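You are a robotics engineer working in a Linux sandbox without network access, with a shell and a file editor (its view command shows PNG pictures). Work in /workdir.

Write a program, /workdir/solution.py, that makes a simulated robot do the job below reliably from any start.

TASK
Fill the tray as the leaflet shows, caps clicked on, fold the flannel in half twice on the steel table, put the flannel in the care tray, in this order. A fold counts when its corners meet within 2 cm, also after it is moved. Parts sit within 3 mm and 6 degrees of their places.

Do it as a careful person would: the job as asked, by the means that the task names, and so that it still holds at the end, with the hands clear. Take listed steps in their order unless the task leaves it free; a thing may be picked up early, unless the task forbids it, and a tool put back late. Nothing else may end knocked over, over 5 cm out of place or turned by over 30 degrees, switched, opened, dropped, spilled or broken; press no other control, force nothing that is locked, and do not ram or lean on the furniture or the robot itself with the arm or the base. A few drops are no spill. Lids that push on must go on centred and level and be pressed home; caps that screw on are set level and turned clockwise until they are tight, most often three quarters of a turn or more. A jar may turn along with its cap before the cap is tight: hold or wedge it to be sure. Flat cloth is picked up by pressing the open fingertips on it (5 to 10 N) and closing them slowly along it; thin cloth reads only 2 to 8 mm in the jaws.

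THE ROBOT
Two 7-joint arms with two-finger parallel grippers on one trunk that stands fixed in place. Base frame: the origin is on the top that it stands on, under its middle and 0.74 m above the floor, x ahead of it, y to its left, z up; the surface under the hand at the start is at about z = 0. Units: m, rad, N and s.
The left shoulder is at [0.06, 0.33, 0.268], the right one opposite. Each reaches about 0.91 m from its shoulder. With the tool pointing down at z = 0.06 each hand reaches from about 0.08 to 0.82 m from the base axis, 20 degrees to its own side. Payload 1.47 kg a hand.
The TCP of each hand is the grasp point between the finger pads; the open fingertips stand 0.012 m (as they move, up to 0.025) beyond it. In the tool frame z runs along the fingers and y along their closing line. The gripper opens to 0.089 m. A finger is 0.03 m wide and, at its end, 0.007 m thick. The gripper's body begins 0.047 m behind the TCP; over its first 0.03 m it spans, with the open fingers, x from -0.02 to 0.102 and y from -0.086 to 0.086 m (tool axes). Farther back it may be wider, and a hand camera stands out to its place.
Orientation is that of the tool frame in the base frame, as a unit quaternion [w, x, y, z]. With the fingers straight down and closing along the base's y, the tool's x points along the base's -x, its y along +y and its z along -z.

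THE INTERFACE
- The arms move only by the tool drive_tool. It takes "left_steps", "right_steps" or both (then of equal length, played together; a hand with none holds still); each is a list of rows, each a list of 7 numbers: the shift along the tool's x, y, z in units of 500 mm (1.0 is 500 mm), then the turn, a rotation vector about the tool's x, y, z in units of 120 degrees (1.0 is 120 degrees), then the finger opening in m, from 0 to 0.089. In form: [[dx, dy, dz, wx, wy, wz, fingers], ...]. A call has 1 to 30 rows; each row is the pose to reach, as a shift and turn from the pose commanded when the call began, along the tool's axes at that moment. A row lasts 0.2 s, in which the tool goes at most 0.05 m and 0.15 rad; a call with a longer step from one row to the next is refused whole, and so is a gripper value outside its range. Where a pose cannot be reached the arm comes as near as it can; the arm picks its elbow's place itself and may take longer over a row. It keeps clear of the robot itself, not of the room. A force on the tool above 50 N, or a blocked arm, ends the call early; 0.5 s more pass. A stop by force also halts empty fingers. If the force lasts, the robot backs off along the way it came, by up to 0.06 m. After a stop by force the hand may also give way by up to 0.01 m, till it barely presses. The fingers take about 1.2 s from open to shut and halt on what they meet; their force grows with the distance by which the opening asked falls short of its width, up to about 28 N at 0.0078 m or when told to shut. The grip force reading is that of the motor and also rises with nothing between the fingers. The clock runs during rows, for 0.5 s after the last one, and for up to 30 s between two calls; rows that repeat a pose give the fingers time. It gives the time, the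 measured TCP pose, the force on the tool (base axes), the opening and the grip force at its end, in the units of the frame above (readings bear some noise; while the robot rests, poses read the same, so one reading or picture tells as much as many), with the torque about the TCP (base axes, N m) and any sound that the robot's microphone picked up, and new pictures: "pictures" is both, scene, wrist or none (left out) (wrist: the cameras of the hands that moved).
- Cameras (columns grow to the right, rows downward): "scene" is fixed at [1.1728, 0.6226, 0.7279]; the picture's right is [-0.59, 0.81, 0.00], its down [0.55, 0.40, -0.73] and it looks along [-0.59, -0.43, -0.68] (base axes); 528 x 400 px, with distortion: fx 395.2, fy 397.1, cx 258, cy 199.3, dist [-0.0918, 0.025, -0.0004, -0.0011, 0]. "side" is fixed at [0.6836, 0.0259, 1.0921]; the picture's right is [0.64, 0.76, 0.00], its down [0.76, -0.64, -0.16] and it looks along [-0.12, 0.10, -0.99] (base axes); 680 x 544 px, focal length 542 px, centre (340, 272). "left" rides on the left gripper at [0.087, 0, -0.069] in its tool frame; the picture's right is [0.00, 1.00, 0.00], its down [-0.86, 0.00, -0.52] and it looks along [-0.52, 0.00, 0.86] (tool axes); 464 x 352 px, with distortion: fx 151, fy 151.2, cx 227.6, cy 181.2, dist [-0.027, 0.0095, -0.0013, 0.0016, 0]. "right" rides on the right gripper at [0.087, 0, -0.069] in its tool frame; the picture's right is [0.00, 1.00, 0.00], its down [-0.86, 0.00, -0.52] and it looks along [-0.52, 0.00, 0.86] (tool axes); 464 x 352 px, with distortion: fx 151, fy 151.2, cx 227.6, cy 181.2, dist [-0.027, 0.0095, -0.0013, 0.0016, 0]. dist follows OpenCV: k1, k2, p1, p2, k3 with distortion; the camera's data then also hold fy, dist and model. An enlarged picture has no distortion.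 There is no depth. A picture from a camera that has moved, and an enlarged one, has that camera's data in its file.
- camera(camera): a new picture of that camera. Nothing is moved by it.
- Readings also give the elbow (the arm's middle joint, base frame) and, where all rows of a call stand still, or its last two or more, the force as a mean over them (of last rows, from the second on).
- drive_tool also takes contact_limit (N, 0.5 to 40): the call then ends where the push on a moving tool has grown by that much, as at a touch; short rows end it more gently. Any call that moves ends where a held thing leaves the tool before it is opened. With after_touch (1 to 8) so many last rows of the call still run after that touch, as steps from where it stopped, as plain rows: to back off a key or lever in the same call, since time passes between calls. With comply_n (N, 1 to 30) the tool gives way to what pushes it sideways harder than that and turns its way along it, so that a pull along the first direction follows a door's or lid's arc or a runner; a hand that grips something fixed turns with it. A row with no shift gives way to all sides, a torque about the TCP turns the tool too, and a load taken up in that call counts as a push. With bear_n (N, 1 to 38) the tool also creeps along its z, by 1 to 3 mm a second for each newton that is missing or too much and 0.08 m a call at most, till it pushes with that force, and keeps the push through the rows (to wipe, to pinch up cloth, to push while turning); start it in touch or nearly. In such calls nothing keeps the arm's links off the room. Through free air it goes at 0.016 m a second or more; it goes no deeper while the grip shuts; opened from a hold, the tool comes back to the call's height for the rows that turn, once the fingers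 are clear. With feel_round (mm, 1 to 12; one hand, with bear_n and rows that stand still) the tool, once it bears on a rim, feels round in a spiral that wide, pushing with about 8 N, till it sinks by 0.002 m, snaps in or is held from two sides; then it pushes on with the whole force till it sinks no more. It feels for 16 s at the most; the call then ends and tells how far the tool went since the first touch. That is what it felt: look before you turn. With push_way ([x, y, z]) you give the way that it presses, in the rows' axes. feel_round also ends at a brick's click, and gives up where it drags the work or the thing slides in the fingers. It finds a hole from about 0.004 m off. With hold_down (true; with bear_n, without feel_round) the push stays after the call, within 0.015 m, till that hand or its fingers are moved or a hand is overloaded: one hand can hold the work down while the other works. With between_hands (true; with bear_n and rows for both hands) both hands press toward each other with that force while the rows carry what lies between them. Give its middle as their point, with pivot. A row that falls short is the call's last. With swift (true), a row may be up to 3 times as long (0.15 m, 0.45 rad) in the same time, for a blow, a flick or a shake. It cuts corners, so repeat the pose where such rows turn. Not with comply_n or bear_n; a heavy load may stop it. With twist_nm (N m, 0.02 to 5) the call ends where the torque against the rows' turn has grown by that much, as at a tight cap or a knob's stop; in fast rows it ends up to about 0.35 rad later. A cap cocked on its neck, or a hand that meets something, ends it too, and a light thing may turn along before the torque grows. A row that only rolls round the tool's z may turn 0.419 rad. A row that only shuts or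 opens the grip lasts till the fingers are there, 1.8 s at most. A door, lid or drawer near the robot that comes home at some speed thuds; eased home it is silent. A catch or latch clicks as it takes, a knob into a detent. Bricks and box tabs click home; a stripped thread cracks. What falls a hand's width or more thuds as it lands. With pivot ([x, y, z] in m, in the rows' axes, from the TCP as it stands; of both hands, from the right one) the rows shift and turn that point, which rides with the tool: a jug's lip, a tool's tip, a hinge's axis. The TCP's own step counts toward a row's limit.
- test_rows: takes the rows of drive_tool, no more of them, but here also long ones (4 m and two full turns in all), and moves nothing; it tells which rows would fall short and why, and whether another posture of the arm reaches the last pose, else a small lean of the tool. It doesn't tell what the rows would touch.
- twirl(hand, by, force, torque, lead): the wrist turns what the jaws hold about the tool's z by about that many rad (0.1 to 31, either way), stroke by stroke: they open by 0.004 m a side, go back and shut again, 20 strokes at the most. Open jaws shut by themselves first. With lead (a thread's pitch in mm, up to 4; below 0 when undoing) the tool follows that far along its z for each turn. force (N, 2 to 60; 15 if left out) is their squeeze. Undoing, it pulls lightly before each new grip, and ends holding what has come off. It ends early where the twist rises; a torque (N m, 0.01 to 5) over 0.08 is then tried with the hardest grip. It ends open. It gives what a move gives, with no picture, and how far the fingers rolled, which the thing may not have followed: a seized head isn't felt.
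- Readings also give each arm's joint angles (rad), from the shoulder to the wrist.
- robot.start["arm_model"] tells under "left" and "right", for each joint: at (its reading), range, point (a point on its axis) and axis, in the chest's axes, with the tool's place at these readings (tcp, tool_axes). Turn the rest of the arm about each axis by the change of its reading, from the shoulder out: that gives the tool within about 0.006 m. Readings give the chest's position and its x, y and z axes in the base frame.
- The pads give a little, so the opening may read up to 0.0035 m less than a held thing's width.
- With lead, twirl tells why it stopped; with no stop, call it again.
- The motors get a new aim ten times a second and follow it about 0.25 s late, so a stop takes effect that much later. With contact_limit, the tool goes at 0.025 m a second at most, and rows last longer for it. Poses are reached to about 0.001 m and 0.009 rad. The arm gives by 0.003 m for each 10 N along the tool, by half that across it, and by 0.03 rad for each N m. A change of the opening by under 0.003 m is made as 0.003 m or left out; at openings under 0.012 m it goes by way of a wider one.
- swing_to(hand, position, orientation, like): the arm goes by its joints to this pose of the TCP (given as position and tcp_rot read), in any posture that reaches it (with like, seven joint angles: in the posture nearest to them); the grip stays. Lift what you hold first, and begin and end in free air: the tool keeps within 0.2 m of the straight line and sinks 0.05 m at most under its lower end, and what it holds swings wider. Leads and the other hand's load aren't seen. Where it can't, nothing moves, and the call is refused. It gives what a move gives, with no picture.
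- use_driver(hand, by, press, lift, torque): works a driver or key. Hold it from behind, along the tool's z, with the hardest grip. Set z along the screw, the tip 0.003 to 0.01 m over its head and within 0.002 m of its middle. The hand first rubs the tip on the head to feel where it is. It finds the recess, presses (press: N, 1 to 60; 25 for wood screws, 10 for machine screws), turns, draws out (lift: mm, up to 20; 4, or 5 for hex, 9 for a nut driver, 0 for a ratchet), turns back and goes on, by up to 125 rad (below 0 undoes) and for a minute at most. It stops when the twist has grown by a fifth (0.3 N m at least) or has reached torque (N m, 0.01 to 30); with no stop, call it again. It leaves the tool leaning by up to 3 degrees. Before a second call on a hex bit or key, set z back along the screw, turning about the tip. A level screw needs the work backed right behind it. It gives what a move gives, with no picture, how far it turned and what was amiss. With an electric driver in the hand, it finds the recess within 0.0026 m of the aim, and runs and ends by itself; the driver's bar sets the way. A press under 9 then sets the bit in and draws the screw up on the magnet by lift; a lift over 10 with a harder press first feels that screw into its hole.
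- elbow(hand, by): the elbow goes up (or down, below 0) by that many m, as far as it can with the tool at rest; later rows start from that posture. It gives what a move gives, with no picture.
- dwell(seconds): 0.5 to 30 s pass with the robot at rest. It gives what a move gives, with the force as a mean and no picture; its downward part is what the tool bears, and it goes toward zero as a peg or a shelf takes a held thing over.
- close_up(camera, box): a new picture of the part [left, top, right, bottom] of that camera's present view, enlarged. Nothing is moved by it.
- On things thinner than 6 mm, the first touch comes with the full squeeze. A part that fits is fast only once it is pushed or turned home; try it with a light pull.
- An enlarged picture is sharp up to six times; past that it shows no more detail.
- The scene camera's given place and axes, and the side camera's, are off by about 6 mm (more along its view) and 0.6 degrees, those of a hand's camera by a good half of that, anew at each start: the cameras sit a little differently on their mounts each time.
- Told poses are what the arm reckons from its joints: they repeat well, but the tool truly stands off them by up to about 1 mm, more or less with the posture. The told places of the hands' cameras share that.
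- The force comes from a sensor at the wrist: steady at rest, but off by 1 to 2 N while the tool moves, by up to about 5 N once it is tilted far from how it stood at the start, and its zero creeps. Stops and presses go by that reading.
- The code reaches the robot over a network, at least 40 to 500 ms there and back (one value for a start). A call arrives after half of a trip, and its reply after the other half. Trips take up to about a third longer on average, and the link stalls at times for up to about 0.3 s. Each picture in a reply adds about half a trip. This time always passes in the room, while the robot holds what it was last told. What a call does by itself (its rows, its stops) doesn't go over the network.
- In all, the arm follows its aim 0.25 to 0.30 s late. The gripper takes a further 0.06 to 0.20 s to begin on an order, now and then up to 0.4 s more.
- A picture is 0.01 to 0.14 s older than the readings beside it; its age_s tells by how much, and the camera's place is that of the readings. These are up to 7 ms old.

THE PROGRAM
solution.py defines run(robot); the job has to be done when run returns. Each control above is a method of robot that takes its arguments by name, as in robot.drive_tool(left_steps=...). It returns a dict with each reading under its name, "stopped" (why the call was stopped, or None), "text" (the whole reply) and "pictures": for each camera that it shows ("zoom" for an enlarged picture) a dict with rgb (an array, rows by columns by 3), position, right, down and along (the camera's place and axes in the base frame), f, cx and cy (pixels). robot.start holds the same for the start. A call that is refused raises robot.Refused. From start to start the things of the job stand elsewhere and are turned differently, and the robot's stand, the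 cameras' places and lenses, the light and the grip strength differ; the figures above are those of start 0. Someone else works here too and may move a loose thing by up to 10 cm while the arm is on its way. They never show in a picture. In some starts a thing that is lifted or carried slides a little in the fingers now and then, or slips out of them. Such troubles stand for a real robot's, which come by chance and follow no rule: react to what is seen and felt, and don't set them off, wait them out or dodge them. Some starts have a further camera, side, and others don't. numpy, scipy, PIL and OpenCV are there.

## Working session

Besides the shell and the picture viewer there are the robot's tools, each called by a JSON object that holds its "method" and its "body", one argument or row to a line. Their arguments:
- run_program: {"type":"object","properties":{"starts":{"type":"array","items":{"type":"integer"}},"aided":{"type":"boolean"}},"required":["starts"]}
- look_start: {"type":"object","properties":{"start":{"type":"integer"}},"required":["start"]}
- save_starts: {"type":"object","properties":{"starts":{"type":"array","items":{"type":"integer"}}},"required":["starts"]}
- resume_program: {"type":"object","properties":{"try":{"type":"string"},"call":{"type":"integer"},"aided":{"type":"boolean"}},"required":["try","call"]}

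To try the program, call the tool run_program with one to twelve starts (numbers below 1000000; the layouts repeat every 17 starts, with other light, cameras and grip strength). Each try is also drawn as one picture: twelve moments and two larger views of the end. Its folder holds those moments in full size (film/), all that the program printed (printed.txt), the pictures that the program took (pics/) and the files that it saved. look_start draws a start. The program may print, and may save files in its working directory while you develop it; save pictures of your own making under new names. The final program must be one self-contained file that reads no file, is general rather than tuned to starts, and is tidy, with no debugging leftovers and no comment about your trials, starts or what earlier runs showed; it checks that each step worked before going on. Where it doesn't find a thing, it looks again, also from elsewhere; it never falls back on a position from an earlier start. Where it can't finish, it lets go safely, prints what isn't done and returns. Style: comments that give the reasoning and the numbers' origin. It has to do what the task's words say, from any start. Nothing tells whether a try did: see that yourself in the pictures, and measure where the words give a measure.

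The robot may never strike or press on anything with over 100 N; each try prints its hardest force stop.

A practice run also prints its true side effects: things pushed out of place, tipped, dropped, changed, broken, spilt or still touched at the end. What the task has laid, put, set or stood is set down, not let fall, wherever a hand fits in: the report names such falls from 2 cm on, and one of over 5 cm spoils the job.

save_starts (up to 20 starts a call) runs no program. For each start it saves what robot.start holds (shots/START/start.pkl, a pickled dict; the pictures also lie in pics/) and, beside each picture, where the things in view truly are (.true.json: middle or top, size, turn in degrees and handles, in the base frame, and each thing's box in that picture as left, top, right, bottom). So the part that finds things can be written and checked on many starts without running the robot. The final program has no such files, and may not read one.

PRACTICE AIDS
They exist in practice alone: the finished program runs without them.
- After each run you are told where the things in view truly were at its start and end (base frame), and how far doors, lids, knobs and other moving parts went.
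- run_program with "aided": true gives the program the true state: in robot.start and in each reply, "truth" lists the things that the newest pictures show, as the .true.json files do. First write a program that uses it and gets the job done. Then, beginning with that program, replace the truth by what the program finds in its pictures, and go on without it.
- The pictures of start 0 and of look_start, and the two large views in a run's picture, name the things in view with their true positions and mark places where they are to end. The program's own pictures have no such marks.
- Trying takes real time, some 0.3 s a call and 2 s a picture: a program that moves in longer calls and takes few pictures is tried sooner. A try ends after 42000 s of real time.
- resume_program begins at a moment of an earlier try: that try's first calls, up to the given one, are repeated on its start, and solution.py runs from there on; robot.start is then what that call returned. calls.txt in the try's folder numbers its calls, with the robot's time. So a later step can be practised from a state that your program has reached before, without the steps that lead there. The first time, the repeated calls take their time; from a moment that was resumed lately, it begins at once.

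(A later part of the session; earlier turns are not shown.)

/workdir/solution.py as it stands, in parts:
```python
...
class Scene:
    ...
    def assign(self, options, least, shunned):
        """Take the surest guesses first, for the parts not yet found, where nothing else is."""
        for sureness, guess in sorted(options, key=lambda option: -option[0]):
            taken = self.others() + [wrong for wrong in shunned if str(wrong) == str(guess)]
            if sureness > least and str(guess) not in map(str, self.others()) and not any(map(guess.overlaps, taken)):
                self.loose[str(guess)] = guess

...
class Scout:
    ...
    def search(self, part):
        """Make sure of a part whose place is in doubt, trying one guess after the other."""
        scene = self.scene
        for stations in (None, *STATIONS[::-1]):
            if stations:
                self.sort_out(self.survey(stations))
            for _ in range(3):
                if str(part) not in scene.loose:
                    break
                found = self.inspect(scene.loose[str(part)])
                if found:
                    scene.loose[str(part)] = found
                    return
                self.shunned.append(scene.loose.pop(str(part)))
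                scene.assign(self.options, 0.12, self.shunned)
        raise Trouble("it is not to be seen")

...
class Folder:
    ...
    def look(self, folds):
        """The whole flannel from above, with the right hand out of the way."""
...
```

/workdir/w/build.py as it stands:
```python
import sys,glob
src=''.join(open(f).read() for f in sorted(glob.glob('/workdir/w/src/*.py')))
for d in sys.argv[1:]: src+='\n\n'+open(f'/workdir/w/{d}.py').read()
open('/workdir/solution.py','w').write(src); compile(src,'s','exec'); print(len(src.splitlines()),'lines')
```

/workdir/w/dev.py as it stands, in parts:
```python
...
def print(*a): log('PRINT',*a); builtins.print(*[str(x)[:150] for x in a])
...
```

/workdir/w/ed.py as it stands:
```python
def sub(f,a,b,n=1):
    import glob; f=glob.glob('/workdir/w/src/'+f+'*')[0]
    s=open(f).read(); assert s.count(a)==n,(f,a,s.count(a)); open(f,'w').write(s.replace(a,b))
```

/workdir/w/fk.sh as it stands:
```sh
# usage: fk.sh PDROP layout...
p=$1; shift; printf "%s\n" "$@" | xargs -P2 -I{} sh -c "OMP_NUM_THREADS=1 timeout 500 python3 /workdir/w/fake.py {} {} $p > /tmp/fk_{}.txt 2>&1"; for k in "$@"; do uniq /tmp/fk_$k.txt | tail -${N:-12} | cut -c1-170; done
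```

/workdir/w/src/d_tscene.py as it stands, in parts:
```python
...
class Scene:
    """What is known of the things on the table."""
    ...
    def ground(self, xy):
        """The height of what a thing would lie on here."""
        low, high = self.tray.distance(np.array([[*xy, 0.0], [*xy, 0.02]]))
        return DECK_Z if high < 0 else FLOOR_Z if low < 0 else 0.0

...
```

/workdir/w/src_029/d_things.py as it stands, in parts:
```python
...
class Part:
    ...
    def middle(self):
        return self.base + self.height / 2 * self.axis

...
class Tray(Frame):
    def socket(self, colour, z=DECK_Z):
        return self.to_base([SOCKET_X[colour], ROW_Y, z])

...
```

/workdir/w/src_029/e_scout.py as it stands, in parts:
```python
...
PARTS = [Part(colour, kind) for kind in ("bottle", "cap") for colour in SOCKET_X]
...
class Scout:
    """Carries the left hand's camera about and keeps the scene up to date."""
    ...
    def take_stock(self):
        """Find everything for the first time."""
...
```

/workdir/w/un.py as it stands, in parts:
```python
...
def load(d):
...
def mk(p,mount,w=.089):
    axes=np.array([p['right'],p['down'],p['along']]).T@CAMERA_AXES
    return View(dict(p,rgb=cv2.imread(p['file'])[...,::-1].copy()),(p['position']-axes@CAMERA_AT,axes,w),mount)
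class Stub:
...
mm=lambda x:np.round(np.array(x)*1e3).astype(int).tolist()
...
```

```bash
cd /workdir/w; python3 - <<'E'
from ed import sub
sub('d_tscene','''            # Only what has fallen can be in the tray without having been placed.  A ring would pass for a cap.
            on_ring = part.kind == "cap" and np.linalg.norm(xy - self.tray.socket(part.colour)[:2]) < 0.03
            if on_ring or len(axes) == 1 and self.ground(xy):
                continue
''','''            # Only what has fallen can be in the tray without having been placed.
            if len(axes) == 1 and self.ground(xy):
                continue
            # The ring of its colour would pass for it, unless it is a bottle that lies.
            on_ring = np.linalg.norm(xy - self.tray.socket(part.colour)[:2]) < 0.04
''')
sub('d_tscene','''                if not guess.steady:
''','''                if not guess.steady or on_ring and (axis[2] or part.kind == "cap"):
''')
E
python3 build.py; cat > stk.py <<'E'
from un import *
from multiprocessing import Pool
def job(d):
    P=load(d); sc=Scene(); e=Stub(P); so=Scout(None,e,sc,e); so.take_stock()
    out=[]
    for p in PARTS:
        q=sc.loose.get(str(p))
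        s=max([o for o,g in so.options if g is q],default=0)
        if q is None or s<.33 or not q.upright: out.append((str(p),q and mm(q.middle),q and q.axis.round(1).tolist(),round(float(s),2),'ring',q and mm(np.linalg.norm(q.middle[:2]-sc.tray.socket(p.colour)[:2])),[(round(float(o),2),mm(g.middle)) for o,g in sorted(so.options,key=lambda x:-x[0]) if str(g)==str(p) and g.upright][:4]))
    return d[-3:],int(d[-3:])%17,out,open(d+'/printed.txt').read().count('Setback'),[l[13:50] for l in open(d+'/printed.txt') if 'Setback' in l]
for r in Pool(2).imap(job,sorted(sum([glob.glob(f'/workdir/runs/{r}_start*') for r in sys.argv[1:]],[]))): print(r)
E
python3 stk.py 029 026
```

```text
2180 lines
('884', 0, [('orange bottle', [824, 282, 42], [0.0, 0.0, 1.0], 0.29, 'ring', 301, [(0.29, [824, 282, 42]), (0.29, [824, 282, 42]), (0.15, [690, 180, 42]), (0.15, [690, 180, 42])]), ('blue bottle', None, None, 0.0, 'ring', None, [(0.24, [618, 524, 36]), (0.24, [618, 524, 36]), (0.16, [616, 528, 36]), (0.16, [616, 528, 36])]), ('yellow bottle', [804, 410, 33], [0.0, 0.0, 1.0], 0.3, 'ring', 207, [(0.3, [804, 410, 33]), (0.27, [362, -138, 33]), (0.05, [826, 436, 33])]), ('red bottle', [740, 352, 38], [0.0, 0.0, 1.0], 0.29, 'ring', 75, [(0.29, [740, 352, 38]), (0.29, [740, 352, 38]), (0.07, [740, 258, 38]), (0.07, [740, 258, 38])]), ('blue cap', [620, 524, 12], [0.0, 0.0, -1.0], 0.3, 'ring', 320, [(0.29, [520, -24, 12]), (0.29, [520, -24, 12]), (0.16, [620, 524, 12]), (0.16, [620, 524, 12])]), ('red cap', [758, 266, 10], [0.0, 0.0, 1.0], 0.31, 'ring', 90, [(0.31, [758, 266, 10]), (0.25, [740, 352, 10]), (0.03, [790, 418, 10])])], 2, ['the blue bottle: it is not as it was ', 'the orange cap: it is not as it was s'])
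('885', 1, [('blue bottle', [684, 410, 36], [0.0, 0.0, 1.0], 0.21, 'ring', 197, [(0.21, [684, 410, 36]), (0.21, [684, 410, 36]), (0.1, [396, 54, 36]), (0.1, [396, 54, 36])]), ('red bottle', [640, 466, 38], [0.0, 0.0, 1.0], 0.27, 'ring', 296, [(0.27, [640, 466, 38]), (0.27, [640, 466, 38]), (0.17, [608, 140, 38]), (0.17, [608, 140, 38])]), ('orange cap', [402, -68, 13], [0.0, 0.0, 1.0], 0.22, 'ring', 537, [(0.27, [780, 288, 13]), (0.27, [780, 288, 13]), (0.22, [402, -68, 13]), (0.22, [402, -68, 13])]), ('blue cap', [396, 64, 12], [0.0, 0.0, 1.0], 0.31, 'ring', 374, [(0.31, [396, 64, 12]), (0.12, [684, 410, 12]), (0.02, [698, 436, 12])])], 1, ['the yellow cap: it is not as it was s'])
('886', 2, [('blue bottle', None, None, 0.0, 'ring', None, [(0.1, [726, 344, 36]), (0.1, [726, 344, 36]), (0.08, [544, 500, 36]), (0.08, [544, 500, 36])]), ('yellow bottle', [834, 406, 33], [0.0, 0.0, 1.0], 0.32, 'ring', 351, [(0.32, [834, 406, 33]), (0.17, [580, 38, 33]), (0.0, [860, 430, 33])]), ('red bottle', [626, 370, 38], [0.0, 0.0, 1.0], 0.31, 'ring', 176, [(0.31, [626, 370, 38]), (0.09, [706, 230, 38]), (0.0, [662, 406, 38])]), ('blue cap', [726, 344, 12], [0.0, 0.0, 1.0], 0.28, 'ring', 167, [(0.28, [726, 344, 12]), (0.28, [726, 344, 12]), (0.06, [540, 500, 12]), (0.06, [540, 500, 12])]), ('red cap', [718, 234, 10], [0.0, 0.0, 1.0], 0.32, 'ring', 304, [(0.32, [718, 234, 10]), (0.19, [626, 374, 10]), (0.01, [634, 404, 10])])], 2, ['the yellow bottle: stopped in row 4 (', 'the yellow bottle: it will not stand '])
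('887', 3, [('blue bottle', [682, 198, 36], [0.0, 0.0, 1.0], 0.2, 'ring', 107, [(0.2, [682, 198, 36]), (0.2, [682, 198, 36]), (0.11, [498, 114, 36]), (0.11, [498, 114, 36])]), ('blue cap', [494, 110, 12], [0.0, 0.0, 1.0], 0.31, 'ring', 126, [(0.31, [494, 110, 12]), (0.14, [682, 200, 12]), (0.02, [696, 222, 12])])], 1, ['the blue bottle: it is not as it was '])
('888', 4, [('blue bottle', [614, 446, 36], [0.0, 0.0, 1.0], 0.14, 'ring', 313, [(0.14, [614, 446, 36]), (0.14, [614, 446, 36]), (0.07, [706, 300, 36]), (0.07, [706, 300, 36])]), ('yellow bottle', [618, 532, 33], [0.0, 0.0, 1.0], 0.23, 'ring', 327, [(0.32, [422, -38, 33]), (0.32, [422, -38, 33]), (0.23, [618, 532, 33]), (0.23, [618, 532, 33])])], 1, ['the yellow bottle: it is not as it wa'])
('889', 5, [], 0, [])
('890', 6, [('blue bottle', [726, 326, 36], [0.0, 0.0, 1.0], 0.31, 'ring', 243, [(0.31, [726, 326, 36]), (0.13, [442, -146, 36]), (0.04, [732, 336, 36])]), ('blue cap', [442, -148, 12], [0.0, 0.0, 1.0], 0.31, 'ring', 313, [(0.31, [442, -148, 12]), (0.16, [726, 326, 12]), (0.03, [746, 352, 12])])], 2, ['the flannel: stopped in row 3 (right ', 'the flannel: stopped in row 3 (right '])
('891', 7, [('orange bottle', [728, 600, 42], [0.0, 0.0, 1.0], 0.33, 'ring', 465, [(0.33, [728, 600, 42]), (0.07, [762, 324, 42])]), ('blue bottle', [706, 542, 36], [0.0, 0.0, 1.0], 0.23, 'ring', 361, [(0.23, [706, 542, 36]), (0.23, [706, 542, 36]), (0.09, [768, 470, 36]), (0.09, [768, 470, 36])]), ('red bottle', [714, 382, 38], [0.0, 0.0, 1.0], 0.32, 'ring', 81, [(0.32, [714, 382, 38]), (0.06, [762, 226, 38]), (0.0, [724, 598, 38]), (0.0, [738, 420, 38])]), ('blue cap', [768, 470, 12], [0.0, 0.0, 1.0], 0.27, 'ring', 327, [(0.27, [768, 470, 12]), (0.27, [768, 470, 12]), (0.1, [706, 544, 12]), (0.1, [706, 544, 12])])], 0, [])
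('892', 8, [('blue cap', [424, -138, 12], [0.0, 0.0, 1.0], 0.32, 'ring', 375, [(0.32, [424, -138, 12]), (0.22, [752, 322, 12]), (0.04, [774, 346, 12])])], 3, ['the orange bottle: stopped in row 15 ', 'the white bottle: stopped in row 5 (l', 'the flannel: stopped in row 3 (left h'])
('893', 9, [('blue cap', [364, 174, 12], [0.0, 0.0, 1.0], 0.33, 'ring', 188, [(0.33, [364, 174, 12]), (0.22, [580, 494, 12]), (0.18, [578, 500, 12])])], 0, [])
('894', 10, [], 0, [])
('895', 11, [('red bottle', [638, 138, 38], [0.0, 0.0, 1.0], 0.31, 'ring', 176, [(0.31, [638, 138, 38]), (0.13, [346, 183, 38])]), ('red cap', [345, 183, 10], [0.0, 0.0, 1.0], 0.33, 'ring', 356, [(0.33, [345, 183, 10]), (0.24, [638, 138, 10]), (0.02, [658, 154, 10]), (0.01, [644, 106, 10])])], 5, ['the blue cap: it is not in its place\n', 'the blue cap: it is not as it was see', 'the blue cap: it is not to be seen\n', 'the blue cap: it is not to be seen\n', 'the blue cap: it is not to be seen\n'])
('896', 12, [], 1, ['the orange cap: it is not as it was s'])
('897', 13, [], 0, [])
('898', 14, [], 1, ['the white bottle: it is not as it was'])
('899', 15, [('blue bottle', [480, 486, 36], [0.0, 0.0, 1.0], 0.25, 'ring', 342, [(0.25, [480, 486, 36]), (0.25, [480, 486, 36]), (0.12, [688, 192, 36]), (0.12, [688, 192, 36])]), ('blue cap', [692, 194, 12], [0.0, 0.0, 1.0], 0.32, 'ring', 184, [(0.32, [692, 194, 12]), (0.2, [472, 480, 12])])], 0, [])
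('900', 16, [], 1, ['the orange cap: it is not as it was s'])
('901', 0, [('orange bottle', [826, 284, 42], [0.0, 0.0, 1.0], 0.3, 'ring', 303, [(0.3, [826, 284, 42]), (0.14, [690, 182, 42]), (0.0, [848, 304, 42])]), ('blue bottle', [618, 524, 36], [0.0, 0.0, 1.0], 0.19, 'ring', 320, [(0.19, [618, 524, 36]), (0.19, [618, 524, 36]), (0.19, [618, 524, 36]), (0.19, [618, 524, 36])]), ('yellow bottle', [804, 412, 33], [0.0, 0.0, 1.0], 0.32, 'ring', 208, [(0.32, [804, 412, 33]), (0.27, [362, -136, 33]), (0.05, [814, 424, 33])]), ('red bottle', [742, 354, 38], [0.0, 0.0, 1.0], 0.31, 'ring', 78, [(0.31, [742, 354, 38]), (0.05, [738, 258, 38]), (0.0, [790, 388, 38])]), ('blue cap', [522, -24, 12], [0.0, 0.0, 1.0], 0.3, 'ring', 237, [(0.3, [522, -24, 12]), (0.12, [618, 528, 12]), (0.02, [616, 548, 12])])], 1, ['the blue bottle: it is not as it was '])
('902', 1, [('blue bottle', [684, 412, 36], [0.0, 0.0, 1.0], 0.31, 'ring', 197, [(0.31, [684, 412, 36]), (0.11, [398, 56, 36]), (0.03, [696, 430, 36])]), ('orange cap', [402, -66, 13], [0.0, 0.0, 1.0], 0.24, 'ring', 536, [(0.3, [780, 290, 13]), (0.3, [780, 290, 13]), (0.24, [402, -66, 13]), (0.24, [402, -66, 13])])], 1, ['the orange cap: its bottle is not und'])
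('903', 2, [], 0, [])
('904', 3, [('blue bottle', [680, 198, 36], [0.0, 0.0, 1.0], 0.26, 'ring', 105, [(0.26, [680, 198, 36]), (0.26, [680, 198, 36]), (0.26, [680, 198, 36]), (0.26, [680, 198, 36])]), ('white bottle', [798, 446, 26], [0.0, 0.0, 1.0], 0.32, 'ring', 281, [(0.32, [798, 446, 26]), (0.22, [343, 167, 26]), (0.19, [594, 532, 26]), (0.18, [414, 528, 26])]), ('blue cap', [494, 110, 12], [0.0, 0.0, 1.0], 0.3, 'ring', 124, [(0.3, [494, 110, 12]), (0.15, [682, 200, 12]), (0.09, [682, 204, 12])]), ('red cap', [582, 40, 10], [0.0, 0.0, 1.0], 0.32, 'ring', 284, [(0.32, [582, 40, 10]), (0.29, [712, 440, 10]), (0.01, [738, 488, 10])])], 1, ['the blue bottle: it is not as it was '])
('905', 4, [('blue bottle', [614, 446, 36], [0.0, 0.0, 1.0], 0.32, 'ring', 313, [(0.32, [614, 446, 36]), (0.07, [708, 300, 36]), (0.0, [612, 490, 36])])], 0, [])
('906', 5, [('blue cap', [418, -92, 12], [0.0, 0.0, 1.0], 0.3, 'ring', 478, [(0.3, [418, -92, 12]), (0.3, [418, -92, 12]), (0.21, [764, 440, 12]), (0.21, [764, 440, 12])]), ('red cap', [542, 100, 10], [0.0, 0.0, 1.0], 0.32, 'ring', 347, [(0.32, [542, 100, 10]), (0.28, [778, 340, 10]), (0.02, [830, 402, 10])])], 6, ['the white bottle: it is not as it was', 'the blue bottle: stopped in row 9 (le', 'the blue bottle: the arm does not get', 'the blue bottle: the arm does not get', 'the blue bottle: the arm does not get', 'the blue bottle: the arm does not get'])
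('907', 6, [], 1, ['the red cap: it is not as it was seen'])
```

```bash
cd /workdir/w; python3 - <<'E'
from ed import sub
sub('e_scout','''            for _ in range(3):
                if str(part) not in scene.loose:
                    break
''','''            for _ in range(3):
                if stations:
                    # With no better one, even a faint guess is worth a close look.
                    scene.assign([option for option in self.options if str(option[1]) == str(part)], 0.04, self.shunned)
                if str(part) not in scene.loose:
                    break
''')
E
python3 build.py; N=3 bash fk.sh 0.08 1 3; cp -r src src_030; cp ../solution.py sol_030.py.txt
```

```text
2183 lines
stow True 813 [0.24 0.21] [-0.1  0.1  0.3  2.3 -0.2  0.7 -0.5] [ 0.2 -0.7 -0.7  2.3 -0.5  1.5 -0.6]
Done: the tray is filled and the folded flannel lies in it.
END ['1', '1', '0.08'] robot s 827 pics 159 real 162 off [] snapped 5
stow True 814 [0.24 0.2 ] [ 0.1 -0.   0.1  2.5 -0.1  0.6 -0.6] [ 0.4 -0.8 -0.8  2.3 -0.6  1.5 -0.5]
Done: the tray is filled and the folded flannel lies in it.
END ['3', '3', '0.08'] robot s 827 pics 155 real 156 off [] snapped 5
```

{"method": "run_program", "body": {
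  "starts": [908,909,910,911,912,913,914,915,916,917,918,919]
}}

```text
start 908: the program ran to its end; ended at 569 s after 306 calls; force stops 0; side effects: none; picture: runs/030_start908/film.png
truly, at the start (base frame, m): antiseptic spray bottle middle [0.727, 0.6, 0.042], turned 98.0 degrees; mouth drops bottle middle [0.706, 0.542, 0.036], turned -98.0 degrees; wound gel jar middle [0.64, 0.591, 0.026], turned -12.0 degrees; wound powder shaker middle [0.687, 0.462, 0.033], turned 59.0 degrees; swab tube middle [0.713, 0.381, 0.038], turned -52.0 degrees; orange cap middle [0.775, 0.337, 0.013], turned 172.0 degrees; blue cap middle [0.768, 0.469, 0.012], turned -34.0 degrees; white cap middle [0.612, 0.123, 0.008], turned 74.0 degrees; yellow cap middle [0.469, 0.099, 0.009], turned 139.0 degrees; red cap middle [0.783, 0.231, 0.01], turned -89.0 degrees; flannel middle [0.291, -0.065, 0.021], its own corners [[0.21, -0.12, 0.003], [0.289, -0.045, 0.003], [0.339, 0.069, 0.003], [0.278, -0.135, 0.019]], 24% lying open; steel table top [0.322, 0.244, 0.0], turned 45.0 degrees; care tray inside top [0.513, 0.336, 0.004], turned 45.0 degrees; leaflet middle [0.327, 0.528, 0.133], turned 34.0 degrees; care tray middle [0.532, 0.316, 0.017], turned 45.0 degrees
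truly, at the end (base frame, m): antiseptic spray bottle middle [0.544, 0.173, 0.054], turned 47.0 degrees; mouth drops bottle middle [0.576, 0.206, 0.048], turned -83.0 degrees; wound gel jar middle [0.609, 0.239, 0.038], turned -16.0 degrees; wound powder shaker middle [0.647, 0.276, 0.045], turned 66.0 degrees; swab tube middle [0.68, 0.309, 0.05], turned -23.0 degrees; orange cap middle [0.544, 0.173, 0.091], turned -162.0 degrees; blue cap middle [0.576, 0.206, 0.08], turned 1.0 degrees; white cap middle [0.609, 0.239, 0.064], turned 111.0 degrees; yellow cap middle [0.647, 0.276, 0.077], turned 157.0 degrees; red cap middle [0.68, 0.309, 0.086], turned -48.0 degrees; flannel middle [0.513, 0.347, 0.017], its own corners [[0.516, 0.251, 0.01], [0.511, 0.249, 0.014], [0.516, 0.25, 0.022], [0.506, 0.252, 0.007]], 25% lying open; steel table top [0.322, 0.244, 0.0], turned 45.0 degrees; care tray inside top [0.514, 0.336, 0.004], turned 45.0 degrees; care tray middle [0.534, 0.316, 0.017], turned 45.0 degrees; leaflet middle [0.327, 0.528, 0.133], turned 34.0 degrees
Done: the tray is filled and the folded flannel lies in it.

start 909: the program ran to its end; ended at 640 s after 349 calls; force stops 0; side effects: none; picture: runs/030_start909/film.png
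truly, at the start (base frame, m): antiseptic spray bottle middle [0.569, 0.536, 0.042], turned -125.0 degrees; mouth drops bottle middle [0.751, 0.321, 0.036], turned 61.0 degrees; wound gel jar middle [0.773, 0.508, 0.026], turned -82.0 degrees; wound powder shaker middle [0.663, 0.479, 0.033], turned -168.0 degrees; swab tube middle [0.697, 0.212, 0.038], turned 7.0 degrees; orange cap middle [0.392, 0.085, 0.013], turned 64.0 degrees; blue cap middle [0.422, -0.138, 0.012], turned 24.0 degrees; white cap middle [0.651, 0.147, 0.008], turned 111.0 degrees; yellow cap middle [0.509, 0.101, 0.009], turned 115.0 degrees; red cap middle [0.332, 0.157, 0.01], turned 21.0 degrees; flannel middle [0.261, -0.042, 0.022], its own corners [[0.215, -0.115, 0.003], [0.252, -0.02, 0.002], [0.241, 0.098, 0.011], [0.328, -0.144, 0.015]], 24% lying open; steel table top [0.322, 0.244, 0.0], turned 45.0 degrees; care tray inside top [0.513, 0.336, 0.004], turned 45.0 degrees; leaflet middle [0.314, 0.529, 0.133], turned 55.0 degrees; care tray middle [0.532, 0.316, 0.017], turned 45.0 degrees
truly, at the end (base frame, m): antiseptic spray bottle middle [0.543, 0.174, 0.054], turned -96.0 degrees; mouth drops bottle middle [0.576, 0.206, 0.048], turned 101.0 degrees; wound gel jar middle [0.61, 0.24, 0.038], turned -65.0 degrees; wound powder shaker middle [0.646, 0.276, 0.045], turned -152.0 degrees; swab tube middle [0.679, 0.309, 0.05], turned 13.0 degrees; orange cap middle [0.543, 0.174, 0.091], turned 118.0 degrees; blue cap middle [0.576, 0.206, 0.08], turned 106.0 degrees; white cap middle [0.61, 0.24, 0.064], turned 149.0 degrees; yellow cap middle [0.646, 0.276, 0.077], turned 98.0 degrees; red cap middle [0.679, 0.309, 0.086], turned 11.0 degrees; flannel middle [0.507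, 0.351, 0.017], its own corners [[0.51, 0.253, 0.023], [0.51, 0.253, 0.029], [0.512, 0.249, 0.007], [0.509, 0.257, 0.013]], 25% lying open; steel table top [0.322, 0.244, 0.0], turned 45.0 degrees; care tray inside top [0.514, 0.336, 0.004], turned 45.0 degrees; care tray middle [0.533, 0.317, 0.017], turned 45.0 degrees; leaflet middle [0.314, 0.529, 0.133], turned 55.0 degrees
Setback with the yellow bottle: it is not as it was seen
Done: the tray is filled and the folded flannel lies in it.

start 910: the program ran to its end; ended at 371 s after 279 calls; force stops 0; side effects: ck drops on the floor; picture: runs/030_start910/film.png
truly, at the start (base frame, m): antiseptic spray bottle middle [0.666, 0.515, 0.042], turned -40.0 degrees; mouth drops bottle middle [0.578, 0.498, 0.036], turned 65.0 degrees; wound gel jar middle [0.672, 0.221, 0.026], turned 85.0 degrees; wound powder shaker middle [0.735, 0.278, 0.033], turned 177.0 degrees; swab tube middle [0.624, 0.469, 0.038], turned -147.0 degrees; orange cap middle [0.439, 0.132, 0.013], turned 75.0 degrees; blue cap middle [0.363, 0.176, 0.012], turned -158.0 degrees; white cap middle [0.374, 0.024, 0.008], turned -153.0 degrees; yellow cap middle [0.507, 0.029, 0.009], turned 78.0 degrees; red cap middle [0.522, 0.127, 0.01], turned 139.0 degrees; flannel middle [0.215, -0.002, 0.018], its own corners [[0.187, -0.097, 0.003], [0.19, 0.025, 0.003], [0.178, 0.143, 0.003], [0.33, -0.053, 0.003]], 36% lying open; steel table top [0.286, 0.279, 0.0], turned 45.0 degrees; care tray inside top [0.477, 0.371, 0.004], turned 45.0 degrees; leaflet middle [0.328, 0.55, 0.133], turned 42.0 degrees; care tray middle [0.497, 0.352, 0.017], turned 45.0 degrees
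truly, at the end (base frame, m): antiseptic spray bottle middle [0.507, 0.208, 0.054], turned -2.0 degrees; mouth drops bottle middle [1.295, 0.932, -0.727], turned 33.0 degrees; wound gel jar middle [0.574, 0.275, 0.038], turned 90.0 degrees; wound powder shaker middle [0.611, 0.312, 0.045], turned -155.0 degrees; swab tube middle [0.644, 0.345, 0.05], turned -130.0 degrees; orange cap middle [0.439, 0.132, 0.013], turned 75.0 degrees; blue cap middle [0.363, 0.176, 0.012], turned -158.0 degrees; white cap middle [0.374, 0.024, 0.008], turned -153.0 degrees; yellow cap middle [0.507, 0.029, 0.009], turned 78.0 degrees; red cap middle [0.522, 0.127, 0.01], turned 139.0 degrees; flannel middle [0.215, -0.002, 0.018], its own corners [[0.187, -0.097, 0.003], [0.19, 0.025, 0.003], [0.178, 0.143, 0.003], [0.33, -0.053, 0.003]], 36% lying open; steel table top [0.286, 0.279, 0.0], turned 45.0 degrees; care tray inside top [0.477, 0.371, 0.004], turned 45.0 degrees; leaflet middle [0.328, 0.55, 0.133], turned 42.0 degrees; care tray middle [0.497, 0.352, 0.017], turned 45.0 degrees
Setback with the blue bottle: stopped in row 8 (left hand): the held thing left the tool; the commanded pose is now the measured one
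Setback with the blue bottle: it is not to be seen
Setback with the blue bottle: it is not to be seen
Setback with the blue bottle: it is not to be seen
Setback with the blue bottle: it is not to be seen
Stopped: the blue bottle could not be placed.  Not done: placing the blue bottle, placing the orange cap, placing the blue cap, placing the white cap, placing the yellow cap, placing the red cap, folding and stowing the flannel.

start 911: the program ran to its end; ended at 865 s after 428 calls; force stops 0; side effects: none; picture: runs/030_start911/film.png
truly, at the start (base frame, m): antiseptic spray bottle middle [0.627, 0.553, 0.042], turned -117.0 degrees; mouth drops bottle middle [0.703, 0.628, 0.036], turned 8.0 degrees; wound gel jar middle [0.652, 0.217, 0.026], turned -147.0 degrees; wound powder shaker middle [0.561, 0.575, 0.033], turned -147.0 degrees; swab tube middle [0.788, 0.435, 0.038], turned 132.0 degrees; orange cap middle [0.721, 0.3, 0.013], turned -31.0 degrees; blue cap middle [0.363, 0.027, 0.012], turned 54.0 degrees; white cap middle [0.41, -0.034, 0.008], turned 51.0 degrees; yellow cap middle [0.463, 0.021, 0.009], turned 76.0 degrees; red cap middle [0.356, 0.192, 0.01], turned -134.0 degrees; flannel middle [0.229, 0.049, 0.018], its own corners [[0.197, -0.051, 0.003], [0.202, 0.075, 0.003], [0.197, 0.201, 0.003], [0.34, -0.006, 0.003]], 36% lying open; steel table top [0.286, 0.279, 0.0], turned 45.0 degrees; care tray inside top [0.477, 0.371, 0.004], turned 45.0 degrees; leaflet middle [0.306, 0.585, 0.133], turned 37.0 degrees; care tray middle [0.497, 0.352, 0.017], turned 45.0 degrees
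truly, at the end (base frame, m): antiseptic spray bottle middle [0.509, 0.208, 0.054], turned -114.0 degrees; mouth drops bottle middle [0.541, 0.241, 0.048], turned 22.0 degrees; wound gel jar middle [0.575, 0.275, 0.038], turned -117.0 degrees; wound powder shaker middle [0.611, 0.312, 0.045], turned -141.0 degrees; swab tube middle [0.644, 0.345, 0.05], turned -11.0 degrees; orange cap middle [0.509, 0.208, 0.091], turned 62.0 degrees; blue cap middle [0.541, 0.241, 0.08], turned 89.0 degrees; white cap middle [0.575, 0.275, 0.064], turned 117.0 degrees; yellow cap middle [0.611, 0.312, 0.077], turned 136.0 degrees; red cap middle [0.644, 0.345, 0.086], turned -103.0 degrees; flannel middle [0.476, 0.384, 0.017], its own corners [[0.483, 0.288, 0.016], [0.472, 0.285, 0.019], [0.479, 0.287, 0.028], [0.481, 0.285, 0.011]], 26% lying open; steel table top [0.286, 0.279, 0.0], turned 45.0 degrees; care tray inside top [0.478, 0.371, 0.004], turned 45.0 degrees; care tray middle [0.498, 0.351, 0.017], turned 45.0 degrees; leaflet middle [0.306, 0.585, 0.133], turned 37.0 degrees
Setback with the flannel: stopped in row 3 (left hand): the held thing left the tool; the commanded pose is now the measured one
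Setback with the flannel: stopped in row 3 (right hand): the held thing left the tool; the commanded pose is now the measured one
Setback with the flannel: stopped in row 3 (right hand): the held thing left the tool; the commanded pose is now the measured one
Setback with the flannel: stopped in row 3 (left hand): the held thing left the tool; the commanded pose is now the measured one
Done: the tray is filled and the folded flannel lies in it.

start 912: the program ran to its end; ended at 712 s after 311 calls; force stops 0; side effects: none; picture: runs/030_start912/film.png
truly, at the start (base frame, m): antiseptic spray bottle middle [0.652, 0.479, 0.042], turned 147.0 degrees; mouth drops bottle middle [0.752, 0.251, 0.036], turned 138.0 degrees; wound gel jar middle [0.694, 0.434, 0.026], turned -96.0 degrees; wound powder shaker middle [0.752, 0.53, 0.033], turned -78.0 degrees; swab tube middle [0.637, 0.137, 0.038], turned -159.0 degrees; orange cap middle [0.794, 0.36, 0.013], turned -122.0 degrees; blue cap middle [0.852, 0.43, 0.012], turned 37.0 degrees; white cap middle [0.721, 0.182, 0.008], turned -129.0 degrees; yellow cap middle [0.587, 0.098, 0.009], turned -64.0 degrees; red cap middle [0.342, 0.183, 0.01], turned 171.0 degrees; flannel middle [0.257, -0.015, 0.017], its own corners [[0.193, -0.089, 0.003], [0.235, 0.005, 0.003], [0.277, 0.136, 0.021], [0.339, -0.117, 0.003]], 38% lying open; steel table top [0.322, 0.244, 0.0], turned 45.0 degrees; care tray inside top [0.513, 0.336, 0.004], turned 45.0 degrees; leaflet middle [0.297, 0.518, 0.133], turned 58.0 degrees; care tray middle [0.532, 0.316, 0.017], turned 45.0 degrees
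truly, at the end (base frame, m): antiseptic spray bottle middle [0.544, 0.173, 0.054], turned 151.0 degrees; mouth drops bottle middle [0.576, 0.206, 0.048], turned -171.0 degrees; wound gel jar middle [0.61, 0.24, 0.038], turned -90.0 degrees; wound powder shaker middle [0.647, 0.277, 0.045], turned -76.0 degrees; swab tube middle [0.679, 0.309, 0.05], turned -105.0 degrees; orange cap middle [0.544, 0.173, 0.091], turned -97.0 degrees; blue cap middle [0.576, 0.206, 0.08], turned -91.0 degrees; white cap middle [0.61, 0.24, 0.064], turned -121.0 degrees; yellow cap middle [0.647, 0.277, 0.077], turned -92.0 degrees; red cap middle [0.679, 0.309, 0.086], turned 167.0 degrees; flannel middle [0.514, 0.345, 0.017], its own corners [[0.508, 0.251, 0.013], [0.512, 0.247, 0.019], [0.521, 0.25, 0.028], [0.51, 0.244, 0.007]], 26% lying open; steel table top [0.322, 0.244, 0.0], turned 45.0 degrees; care tray inside top [0.513, 0.335, 0.004], turned 45.0 degrees; care tray middle [0.533, 0.316, 0.017], turned 45.0 degrees; leaflet middle [0.297, 0.518, 0.133], turned 58.0 degrees
Done: the tray is filled and the folded flannel lies in it.

start 913: the program ran to its end; ended at 524 s after 295 calls; force stops 0; side effects: none; picture: runs/030_start913/film.png
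truly, at the start (base frame, m): antiseptic spray bottle middle [0.662, 0.192, 0.042], turned -55.0 degrees; mouth drops bottle middle [0.783, 0.526, 0.036], turned 175.0 degrees; wound gel jar middle [0.746, 0.248, 0.026], turned 41.0 degrees; wound powder shaker middle [0.703, 0.496, 0.033], turned 51.0 degrees; swab tube middle [0.742, 0.44, 0.038], turned 66.0 degrees; orange cap middle [0.712, 0.401, 0.013], turned -41.0 degrees; blue cap middle [0.79, 0.328, 0.012], turned -38.0 degrees; white cap middle [0.649, 0.118, 0.008], turned -142.0 degrees; yellow cap middle [0.485, 0.128, 0.009], turned -78.0 degrees; red cap middle [0.575, 0.119, 0.01], turned -66.0 degrees; flannel middle [0.323, -0.04, 0.018], its own corners [[0.292, -0.132, 0.003], [0.296, -0.014, 0.003], [0.292, 0.108, 0.003], [0.432, -0.098, 0.003]], 37% lying open; steel table top [0.322, 0.244, 0.0], turned 45.0 degrees; care tray inside top [0.513, 0.336, 0.004], turned 45.0 degrees; leaflet middle [0.323, 0.49, 0.133], turned 41.0 degrees; care tray middle [0.532, 0.316, 0.017], turned 45.0 degrees
truly, at the end (base frame, m): antiseptic spray bottle middle [0.546, 0.171, 0.054], turned -52.0 degrees; mouth drops bottle middle [0.578, 0.205, 0.048], turned -153.0 degrees; wound gel jar middle [0.611, 0.239, 0.038], turned 74.0 degrees; wound powder shaker middle [0.647, 0.277, 0.045], turned 80.0 degrees; swab tube middle [0.68, 0.309, 0.05], turned 90.0 degrees; orange cap middle [0.546, 0.171, 0.091], turned -30.0 degrees; blue cap middle [0.578, 0.205, 0.08], turned 4.0 degrees; white cap middle [0.611, 0.239, 0.064], turned -102.0 degrees; yellow cap middle [0.647, 0.277, 0.077], turned -64.0 degrees; red cap middle [0.68, 0.309, 0.086], turned 44.0 degrees; flannel middle [0.517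, 0.346, 0.018], its own corners [[0.513, 0.252, 0.01], [0.512, 0.247, 0.016], [0.514, 0.256, 0.029], [0.504, 0.261, 0.007]], 26% lying open; steel table top [0.322, 0.244, 0.0], turned 45.0 degrees; care tray inside top [0.514, 0.334, 0.004], turned 46.0 degrees; care tray middle [0.534, 0.314, 0.017], turned 46.0 degrees; leaflet middle [0.323, 0.49, 0.133], turned 41.0 degrees
Done: the tray is filled and the folded flannel lies in it.

start 914: the program ran to its end; ended at 613 s after 306 calls; force stops 0; side effects: none; picture: runs/030_start914/film.png
truly, at the start (base frame, m): antiseptic spray bottle middle [0.696, 0.526, 0.042], turned -22.0 degrees; mouth drops bottle middle [0.724, 0.464, 0.036], turned -36.0 degrees; wound gel jar middle [0.632, 0.393, 0.026], turned -178.0 degrees; wound powder shaker middle [0.739, 0.391, 0.033], turned 151.0 degrees; swab tube middle [0.708, 0.253, 0.038], turned -38.0 degrees; orange cap middle [0.664, 0.046, 0.013], turned 23.0 degrees; blue cap middle [0.749, 0.139, 0.012], turned -164.0 degrees; white cap middle [0.397, -0.198, 0.008], turned 26.0 degrees; yellow cap middle [0.451, -0.066, 0.009], turned 31.0 degrees; red cap middle [0.696, 0.08, 0.01], turned 135.0 degrees; flannel middle [0.253, -0.083, 0.017], its own corners [[0.167, -0.14, 0.003], [0.24, -0.061, 0.003], [0.328, 0.062, 0.003], [0.31, -0.202, 0.003]], 38% lying open; steel table top [0.322, 0.173, 0.0], turned 45.0 degrees; care tray inside top [0.517, 0.181, 0.004], turned -142.0 degrees; leaflet middle [0.376, 0.456, 0.133], turned 45.0 degrees; care tray middle [0.501, 0.203, 0.017], turned -142.0 degrees
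truly, at the end (base frame, m): antiseptic spray bottle middle [0.509, 0.348, 0.054], turned -22.0 degrees; mouth drops bottle middle [0.473, 0.32, 0.048], turned 102.0 degrees; wound gel jar middle [0.436, 0.29, 0.038], turned 168.0 degrees; wound powder shaker middle [0.395, 0.257, 0.045], turned 24.0 degrees; swab tube middle [0.359, 0.228, 0.05], turned 95.0 degrees; orange cap middle [0.509, 0.348, 0.091], turned 66.0 degrees; blue cap middle [0.473, 0.32, 0.08], turned -119.0 degrees; white cap middle [0.436, 0.29, 0.064], turned 86.0 degrees; yellow cap middle [0.395, 0.257, 0.077], turned 95.0 degrees; red cap middle [0.359, 0.228, 0.086], turned 137.0 degrees; flannel middle [0.533, 0.181, 0.017], its own corners [[0.527, 0.086, 0.012], [0.518, 0.084, 0.016], [0.53, 0.087, 0.025], [0.521, 0.085, 0.007]], 26% lying open; steel table top [0.322, 0.173, 0.0], turned 45.0 degrees; care tray inside top [0.52, 0.183, 0.004], turned -142.0 degrees; leaflet middle [0.376, 0.456, 0.133], turned 45.0 degrees; care tray middle [0.503, 0.205, 0.017], turned -142.0 degrees
Done: the tray is filled and the folded flannel lies in it.

start 915: the program ran to its end; ended at 1286 s after 580 calls; force stops 0; side effects: none; picture: runs/030_start915/film.png
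truly, at the start (base frame, m): antiseptic spray bottle middle [0.763, 0.232, 0.042], turned -142.0 degrees; mouth drops bottle middle [0.751, 0.402, 0.036], turned -169.0 degrees; wound gel jar middle [0.733, 0.114, 0.026], turned 37.0 degrees; wound powder shaker middle [0.619, 0.419, 0.033], turned 72.0 degrees; swab tube middle [0.747, 0.283, 0.038], turned -162.0 degrees; orange cap middle [0.487, -0.034, 0.013], turned -100.0 degrees; blue cap middle [0.667, 0.07, 0.012], turned 34.0 degrees; white cap middle [0.347, 0.105, 0.008], turned 14.0 degrees; yellow cap middle [0.609, 0.009, 0.009], turned -143.0 degrees; red cap middle [0.524, 0.003, 0.01], turned -152.0 degrees; flannel middle [0.238, -0.061, 0.022], its own corners [[0.196, -0.137, 0.003], [0.226, -0.039, 0.003], [0.211, 0.078, 0.012], [0.309, -0.162, 0.016]], 24% lying open; steel table top [0.322, 0.173, 0.0], turned 45.0 degrees; care tray inside top [0.513, 0.265, 0.004], turned 45.0 degrees; leaflet middle [0.333, 0.478, 0.133], turned 37.0 degrees; care tray middle [0.532, 0.246, 0.017], turned 45.0 degrees
truly, at the end (base frame, m): antiseptic spray bottle middle [0.545, 0.102, 0.054], turned -130.0 degrees; mouth drops bottle middle [0.577, 0.134, 0.048], turned -136.0 degrees; wound gel jar middle [0.61, 0.168, 0.038], turned 82.0 degrees; wound powder shaker middle [0.647, 0.205, 0.045], turned 86.0 degrees; swab tube middle [0.68, 0.238, 0.05], turned -116.0 degrees; orange cap middle [0.545, 0.102, 0.091], turned -85.0 degrees; blue cap middle [0.577, 0.134, 0.08], turned 93.0 degrees; white cap middle [0.61, 0.168, 0.064], turned 70.0 degrees; yellow cap middle [0.647, 0.205, 0.077], turned -89.0 degrees; red cap middle [0.68, 0.238, 0.086], turned -56.0 degrees; flannel middle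 [0.514, 0.275, 0.017], its own corners [[0.507, 0.178, 0.019], [0.511, 0.179, 0.029], [0.504, 0.18, 0.007], [0.509, 0.175, 0.012]], 25% lying open; steel table top [0.322, 0.173, 0.0], turned 45.0 degrees; care tray inside top [0.514, 0.264, 0.004], turned 45.0 degrees; care tray middle [0.534, 0.245, 0.017], turned 45.0 degrees; leaflet middle [0.333, 0.478, 0.133], turned 37.0 degrees
Setback with the flannel: the fingers did not get it
Setback with the flannel: stopped in row 3 (right hand): the held thing left the tool; the commanded pose is now the measured one
Done: the tray is filled and the folded flannel lies in it.

start 916: the program ran to its end; ended at 626 s after 333 calls; force stops 0; side effects: none; picture: runs/030_start916/film.png
truly, at the start (base frame, m): antiseptic spray bottle middle [0.691, 0.483, 0.042], turned -80.0 degrees; mouth drops bottle middle [0.48, 0.486, 0.036], turned 65.0 degrees; wound gel jar middle [0.743, 0.545, 0.026], turned -175.0 degrees; wound powder shaker middle [0.602, 0.493, 0.033], turned -94.0 degrees; swab tube middle [0.662, 0.353, 0.038], turned 160.0 degrees; orange cap middle [0.757, 0.33, 0.013], turned 4.0 degrees; blue cap middle [0.691, 0.191, 0.012], turned -132.0 degrees; white cap middle [0.548, 0.018, 0.008], turned -9.0 degrees; yellow cap middle [0.608, 0.07, 0.009], turned 92.0 degrees; red cap middle [0.649, 0.128, 0.01], turned -67.0 degrees; flannel middle [0.243, -0.001, 0.017], its own corners [[0.22, -0.106, 0.003], [0.211, 0.021, 0.003], [0.193, 0.143, 0.003], [0.383, -0.012, 0.003]], 40% lying open; steel table top [0.322, 0.244, 0.0], turned 45.0 degrees; care tray inside top [0.436, 0.267, 0.004], turned 52.0 degrees; leaflet middle [0.3, 0.528, 0.133], turned 52.0 degrees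; care tray middle [0.458, 0.25, 0.017], turned 52.0 degrees
truly, at the end (base frame, m): antiseptic spray bottle middle [0.487, 0.109, 0.054], turned 39.0 degrees; mouth drops bottle middle [0.515, 0.145, 0.048], turned 122.0 degrees; wound gel jar middle [0.545, 0.183, 0.038], turned -156.0 degrees; wound powder shaker middle [0.577, 0.224, 0.045], turned -96.0 degrees; swab tube middle [0.605, 0.26, 0.05], turned -160.0 degrees; orange cap middle [0.487, 0.109, 0.091], turned 37.0 degrees; blue cap middle [0.515, 0.145, 0.08], turned -72.0 degrees; white cap middle [0.545, 0.183, 0.064], turned 46.0 degrees; yellow cap middle [0.577, 0.224, 0.077], turned 151.0 degrees; red cap middle [0.605, 0.26, 0.086], turned -13.0 degrees; flannel middle [0.437, 0.28, 0.017], its own corners [[0.458, 0.186, 0.015], [0.446, 0.183, 0.018], [0.462, 0.188, 0.031], [0.448, 0.184, 0.007]], 26% lying open; steel table top [0.322, 0.244, 0.0], turned 45.0 degrees; care tray inside top [0.438, 0.267, 0.004], turned 52.0 degrees; care tray middle [0.459, 0.25, 0.017], turned 52.0 degrees; leaflet middle [0.3, 0.528, 0.133], turned 52.0 degrees
Setback with the white bottle: stopped in row 6 (left hand): the held thing left the tool; the commanded pose is now the measured one
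Done: the tray is filled and the folded flannel lies in it.

start 917: the program ran to its end; ended at 596 s after 318 calls; force stops 0; side effects: none; picture: runs/030_start917/film.png
truly, at the start (base frame, m): antiseptic spray bottle middle [0.721, 0.366, 0.042], turned -121.0 degrees; mouth drops bottle middle [0.773, 0.294, 0.036], turned -117.0 degrees; wound gel jar middle [0.685, 0.143, 0.026], turned 144.0 degrees; wound powder shaker middle [0.64, 0.511, 0.033], turned 120.0 degrees; swab tube middle [0.69, 0.576, 0.038], turned -86.0 degrees; orange cap middle [0.747, 0.204, 0.013], turned 143.0 degrees; blue cap middle [0.423, 0.01, 0.012], turned 85.0 degrees; white cap middle [0.537, 0.044, 0.008], turned 65.0 degrees; yellow cap middle [0.421, 0.079, 0.009], turned -43.0 degrees; red cap middle [0.465, 0.141, 0.01], turned 43.0 degrees; flannel middle [0.265, 0.037, 0.021], its own corners [[0.212, -0.037, 0.003], [0.254, 0.058, 0.003], [0.26, 0.18, 0.004], [0.274, -0.032, 0.011]], 24% lying open; steel table top [0.322, 0.244, 0.0], turned 45.0 degrees; care tray inside top [0.513, 0.336, 0.004], turned 45.0 degrees; leaflet middle [0.325, 0.533, 0.133], turned 56.0 degrees; care tray middle [0.532, 0.316, 0.017], turned 45.0 degrees
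truly, at the end (base frame, m): antiseptic spray bottle middle [0.544, 0.173, 0.054], turned -72.0 degrees; mouth drops bottle middle [0.576, 0.206, 0.048], turned -77.0 degrees; wound gel jar middle [0.609, 0.239, 0.038], turned 176.0 degrees; wound powder shaker middle [0.647, 0.277, 0.045], turned 123.0 degrees; swab tube middle [0.68, 0.309, 0.05], turned -76.0 degrees; orange cap middle [0.544, 0.173, 0.091], turned -179.0 degrees; blue cap middle [0.576, 0.206, 0.08], turned 157.0 degrees; white cap middle [0.609, 0.239, 0.064], turned 118.0 degrees; yellow cap middle [0.647, 0.277, 0.077], turned 16.0 degrees; red cap middle [0.68, 0.309, 0.086], turned 45.0 degrees; flannel middle [0.514, 0.351, 0.018], its own corners [[0.526, 0.257, 0.011], [0.515, 0.253, 0.011], [0.518, 0.249, 0.023], [0.506, 0.263, 0.007]], 25% lying open; steel table top [0.322, 0.244, 0.0], turned 45.0 degrees; care tray inside top [0.514, 0.336, 0.004], turned 45.0 degrees; care tray middle [0.533, 0.317, 0.017], turned 45.0 degrees; leaflet middle [0.325, 0.533, 0.133], turned 56.0 degrees
Done: the tray is filled and the folded flannel lies in it.

start 918: the program ran to its end; ended at 536 s after 390 calls; force stops 0; side effects: ck drops cap on the floor; picture: runs/030_start918/film.png
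truly, at the start (base frame, m): antiseptic spray bottle middle [0.823, 0.283, 0.042], turned -81.0 degrees; mouth drops bottle middle [0.614, 0.524, 0.036], turned 22.0 degrees; wound gel jar middle [0.712, 0.596, 0.026], turned 56.0 degrees; wound powder shaker middle [0.801, 0.412, 0.033], turned 138.0 degrees; swab tube middle [0.739, 0.352, 0.038], turned -35.0 degrees; orange cap middle [0.695, 0.179, 0.013], turned 151.0 degrees; blue cap middle [0.52, -0.024, 0.012], turned 20.0 degrees; white cap middle [0.414, 0.072, 0.008], turned 113.0 degrees; yellow cap middle [0.357, -0.141, 0.009], turned 44.0 degrees; red cap middle [0.757, 0.267, 0.01], turned -94.0 degrees; flannel middle [0.245, 0.031, 0.021], its own corners [[0.175, -0.036, 0.003], [0.222, 0.057, 0.003], [0.247, 0.084, 0.058], [0.322, -0.071, 0.003]], 30% lying open; steel table top [0.322, 0.244, 0.0], turned 45.0 degrees; care tray inside top [0.513, 0.336, 0.004], turned 45.0 degrees; leaflet middle [0.311, 0.556, 0.133], turned 45.0 degrees; care tray middle [0.532, 0.316, 0.017], turned 45.0 degrees
truly, at the end (base frame, m): antiseptic spray bottle middle [0.545, 0.173, 0.054], turned -57.0 degrees; mouth drops bottle middle [0.578, 0.206, 0.048], turned 29.0 degrees; wound gel jar middle [0.61, 0.239, 0.038], turned 60.0 degrees; wound powder shaker middle [0.647, 0.276, 0.045], turned 151.0 degrees; swab tube middle [0.68, 0.309, 0.05], turned -13.0 degrees; orange cap middle [0.545, 0.173, 0.091], turned -179.0 degrees; blue cap middle [1.02, -0.555, -0.727], turned 38.0 degrees; white cap middle [0.61, 0.239, 0.064], turned 154.0 degrees; yellow cap middle [0.647, 0.276, 0.077], turned 127.0 degrees; red cap middle [0.68, 0.309, 0.086], turned -55.0 degrees; flannel middle [0.245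, 0.031, 0.021], its own corners [[0.175, -0.036, 0.003], [0.222, 0.057, 0.003], [0.247, 0.084, 0.058], [0.322, -0.071, 0.003]], 30% lying open; steel table top [0.322, 0.244, 0.0], turned 45.0 degrees; care tray inside top [0.515, 0.336, 0.004], turned 45.0 degrees; leaflet middle [0.311, 0.556, 0.133], turned 45.0 degrees; care tray middle [0.534, 0.317, 0.017], turned 45.0 degrees
Setback with the blue cap: stopped in row 14 (left hand): the held thing left the tool; the commanded pose is now the measured one
Setback with the blue cap: it is not to be seen
Setback with the blue cap: it is not to be seen
Setback with the blue cap: it is not to be seen
Setback with the blue cap: it is not to be seen
Stopped: the blue cap could not be placed.  Not done: placing the blue cap, folding and stowing the flannel.

start 919: the program ran to its end; ended at 563 s after 298 calls; force stops 0; side effects: none; picture: runs/030_start919/film.png
truly, at the start (base frame, m): antiseptic spray bottle middle [0.781, 0.289, 0.042], turned 151.0 degrees; mouth drops bottle middle [0.684, 0.411, 0.036], turned -120.0 degrees; wound gel jar middle [0.746, 0.341, 0.026], turned 117.0 degrees; wound powder shaker middle [0.662, 0.643, 0.033], turned -53.0 degrees; swab tube middle [0.639, 0.468, 0.038], turned 72.0 degrees; orange cap middle [0.399, -0.066, 0.013], turned -65.0 degrees; blue cap middle [0.396, 0.066, 0.012], turned 29.0 degrees; white cap middle [0.475, 0.062, 0.008], turned 84.0 degrees; yellow cap middle [0.574, 0.066, 0.009], turned -115.0 degrees; red cap middle [0.61, 0.138, 0.01], turned -94.0 degrees; flannel middle [0.28, -0.085, 0.019], its own corners [[0.206, -0.148, 0.003], [0.281, -0.054, 0.003], [0.328, 0.054, 0.021], [0.343, -0.192, 0.003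]], 35% lying open; steel table top [0.322, 0.244, 0.0], turned 45.0 degrees; care tray inside top [0.534, 0.291, 0.004], turned -142.0 degrees; care tray middle [0.517, 0.313, 0.017], turned -142.0 degrees; leaflet middle [0.321, 0.545, 0.133], turned 45.0 degrees
truly, at the end (base frame, m): antiseptic spray bottle middle [0.527, 0.456, 0.054], turned -180.0 degrees; mouth drops bottle middle [0.491, 0.428, 0.048], turned -100.0 degrees; wound gel jar middle [0.453, 0.399, 0.038], turned 155.0 degrees; wound powder shaker middle [0.411, 0.367, 0.045], turned 41.0 degrees; swab tube middle [0.375, 0.338, 0.05], turned 90.0 degrees; orange cap middle [0.527, 0.456, 0.091], turned -63.0 degrees; blue cap middle [0.491, 0.428, 0.08], turned 29.0 degrees; white cap middle [0.453, 0.399, 0.064], turned 127.0 degrees; yellow cap middle [0.411, 0.367, 0.077], turned -72.0 degrees; red cap middle [0.375, 0.338, 0.086], turned -48.0 degrees; flannel middle [0.546, 0.286, 0.017], its own corners [[0.531, 0.188, 0.013], [0.535, 0.188, 0.019], [0.534, 0.192, 0.025], [0.53, 0.188, 0.007]], 25% lying open; steel table top [0.322, 0.244, 0.0], turned 45.0 degrees; care tray inside top [0.535, 0.29, 0.004], turned -142.0 degrees; care tray middle [0.518, 0.312, 0.017], turned -142.0 degrees; leaflet middle [0.321, 0.545, 0.133], turned 45.0 degrees
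Done: the tray is filled and the folded flannel lies in it.
```

```bash
cd /workdir; cd w; python3 - <<'E'
from un import *
for s in (910,918,916):
    d=f'/workdir/runs/030_start{s}'; P=load(d)
    print(s)
    for p in P:
        v=mk(p,np.zeros(6))
        if p['kind']=='zoom' and p['t']>55 and v.tool[0][2]<.3: print(p['call'],round(p['t']),mm(v.tool[0]),round(np.degrees(np.arccos(-v.tool[1][2,2]))),end=' | ')
    print()
E
ls ../runs/030_start910/film ../runs/030_start910; cat ../runs/030_start910/film/*.json 2>/dev/null | head -20
```

```text
910
30 60 [668, 517, 126] 1 | 32 64 [666, 516, 58] 0 | ../runs/030_start910:
calls.txt
film
film.png
pics
printed.txt
solution.py

../runs/030_start910/film:
00_0s.png
01_18s.png
02_59s.png
03_78s.png
04_97s.png
05_118s.png
06_155s.png
07_184s.png
08_216s.png
09_256s.png
10_324s.png
11_371s.png<stdin>:7: RuntimeWarning: invalid value encountered in arccos
Traceback (most recent call last):
  File "<stdin>", line 7, in <module>
ValueError: cannot convert float NaN to integer
```

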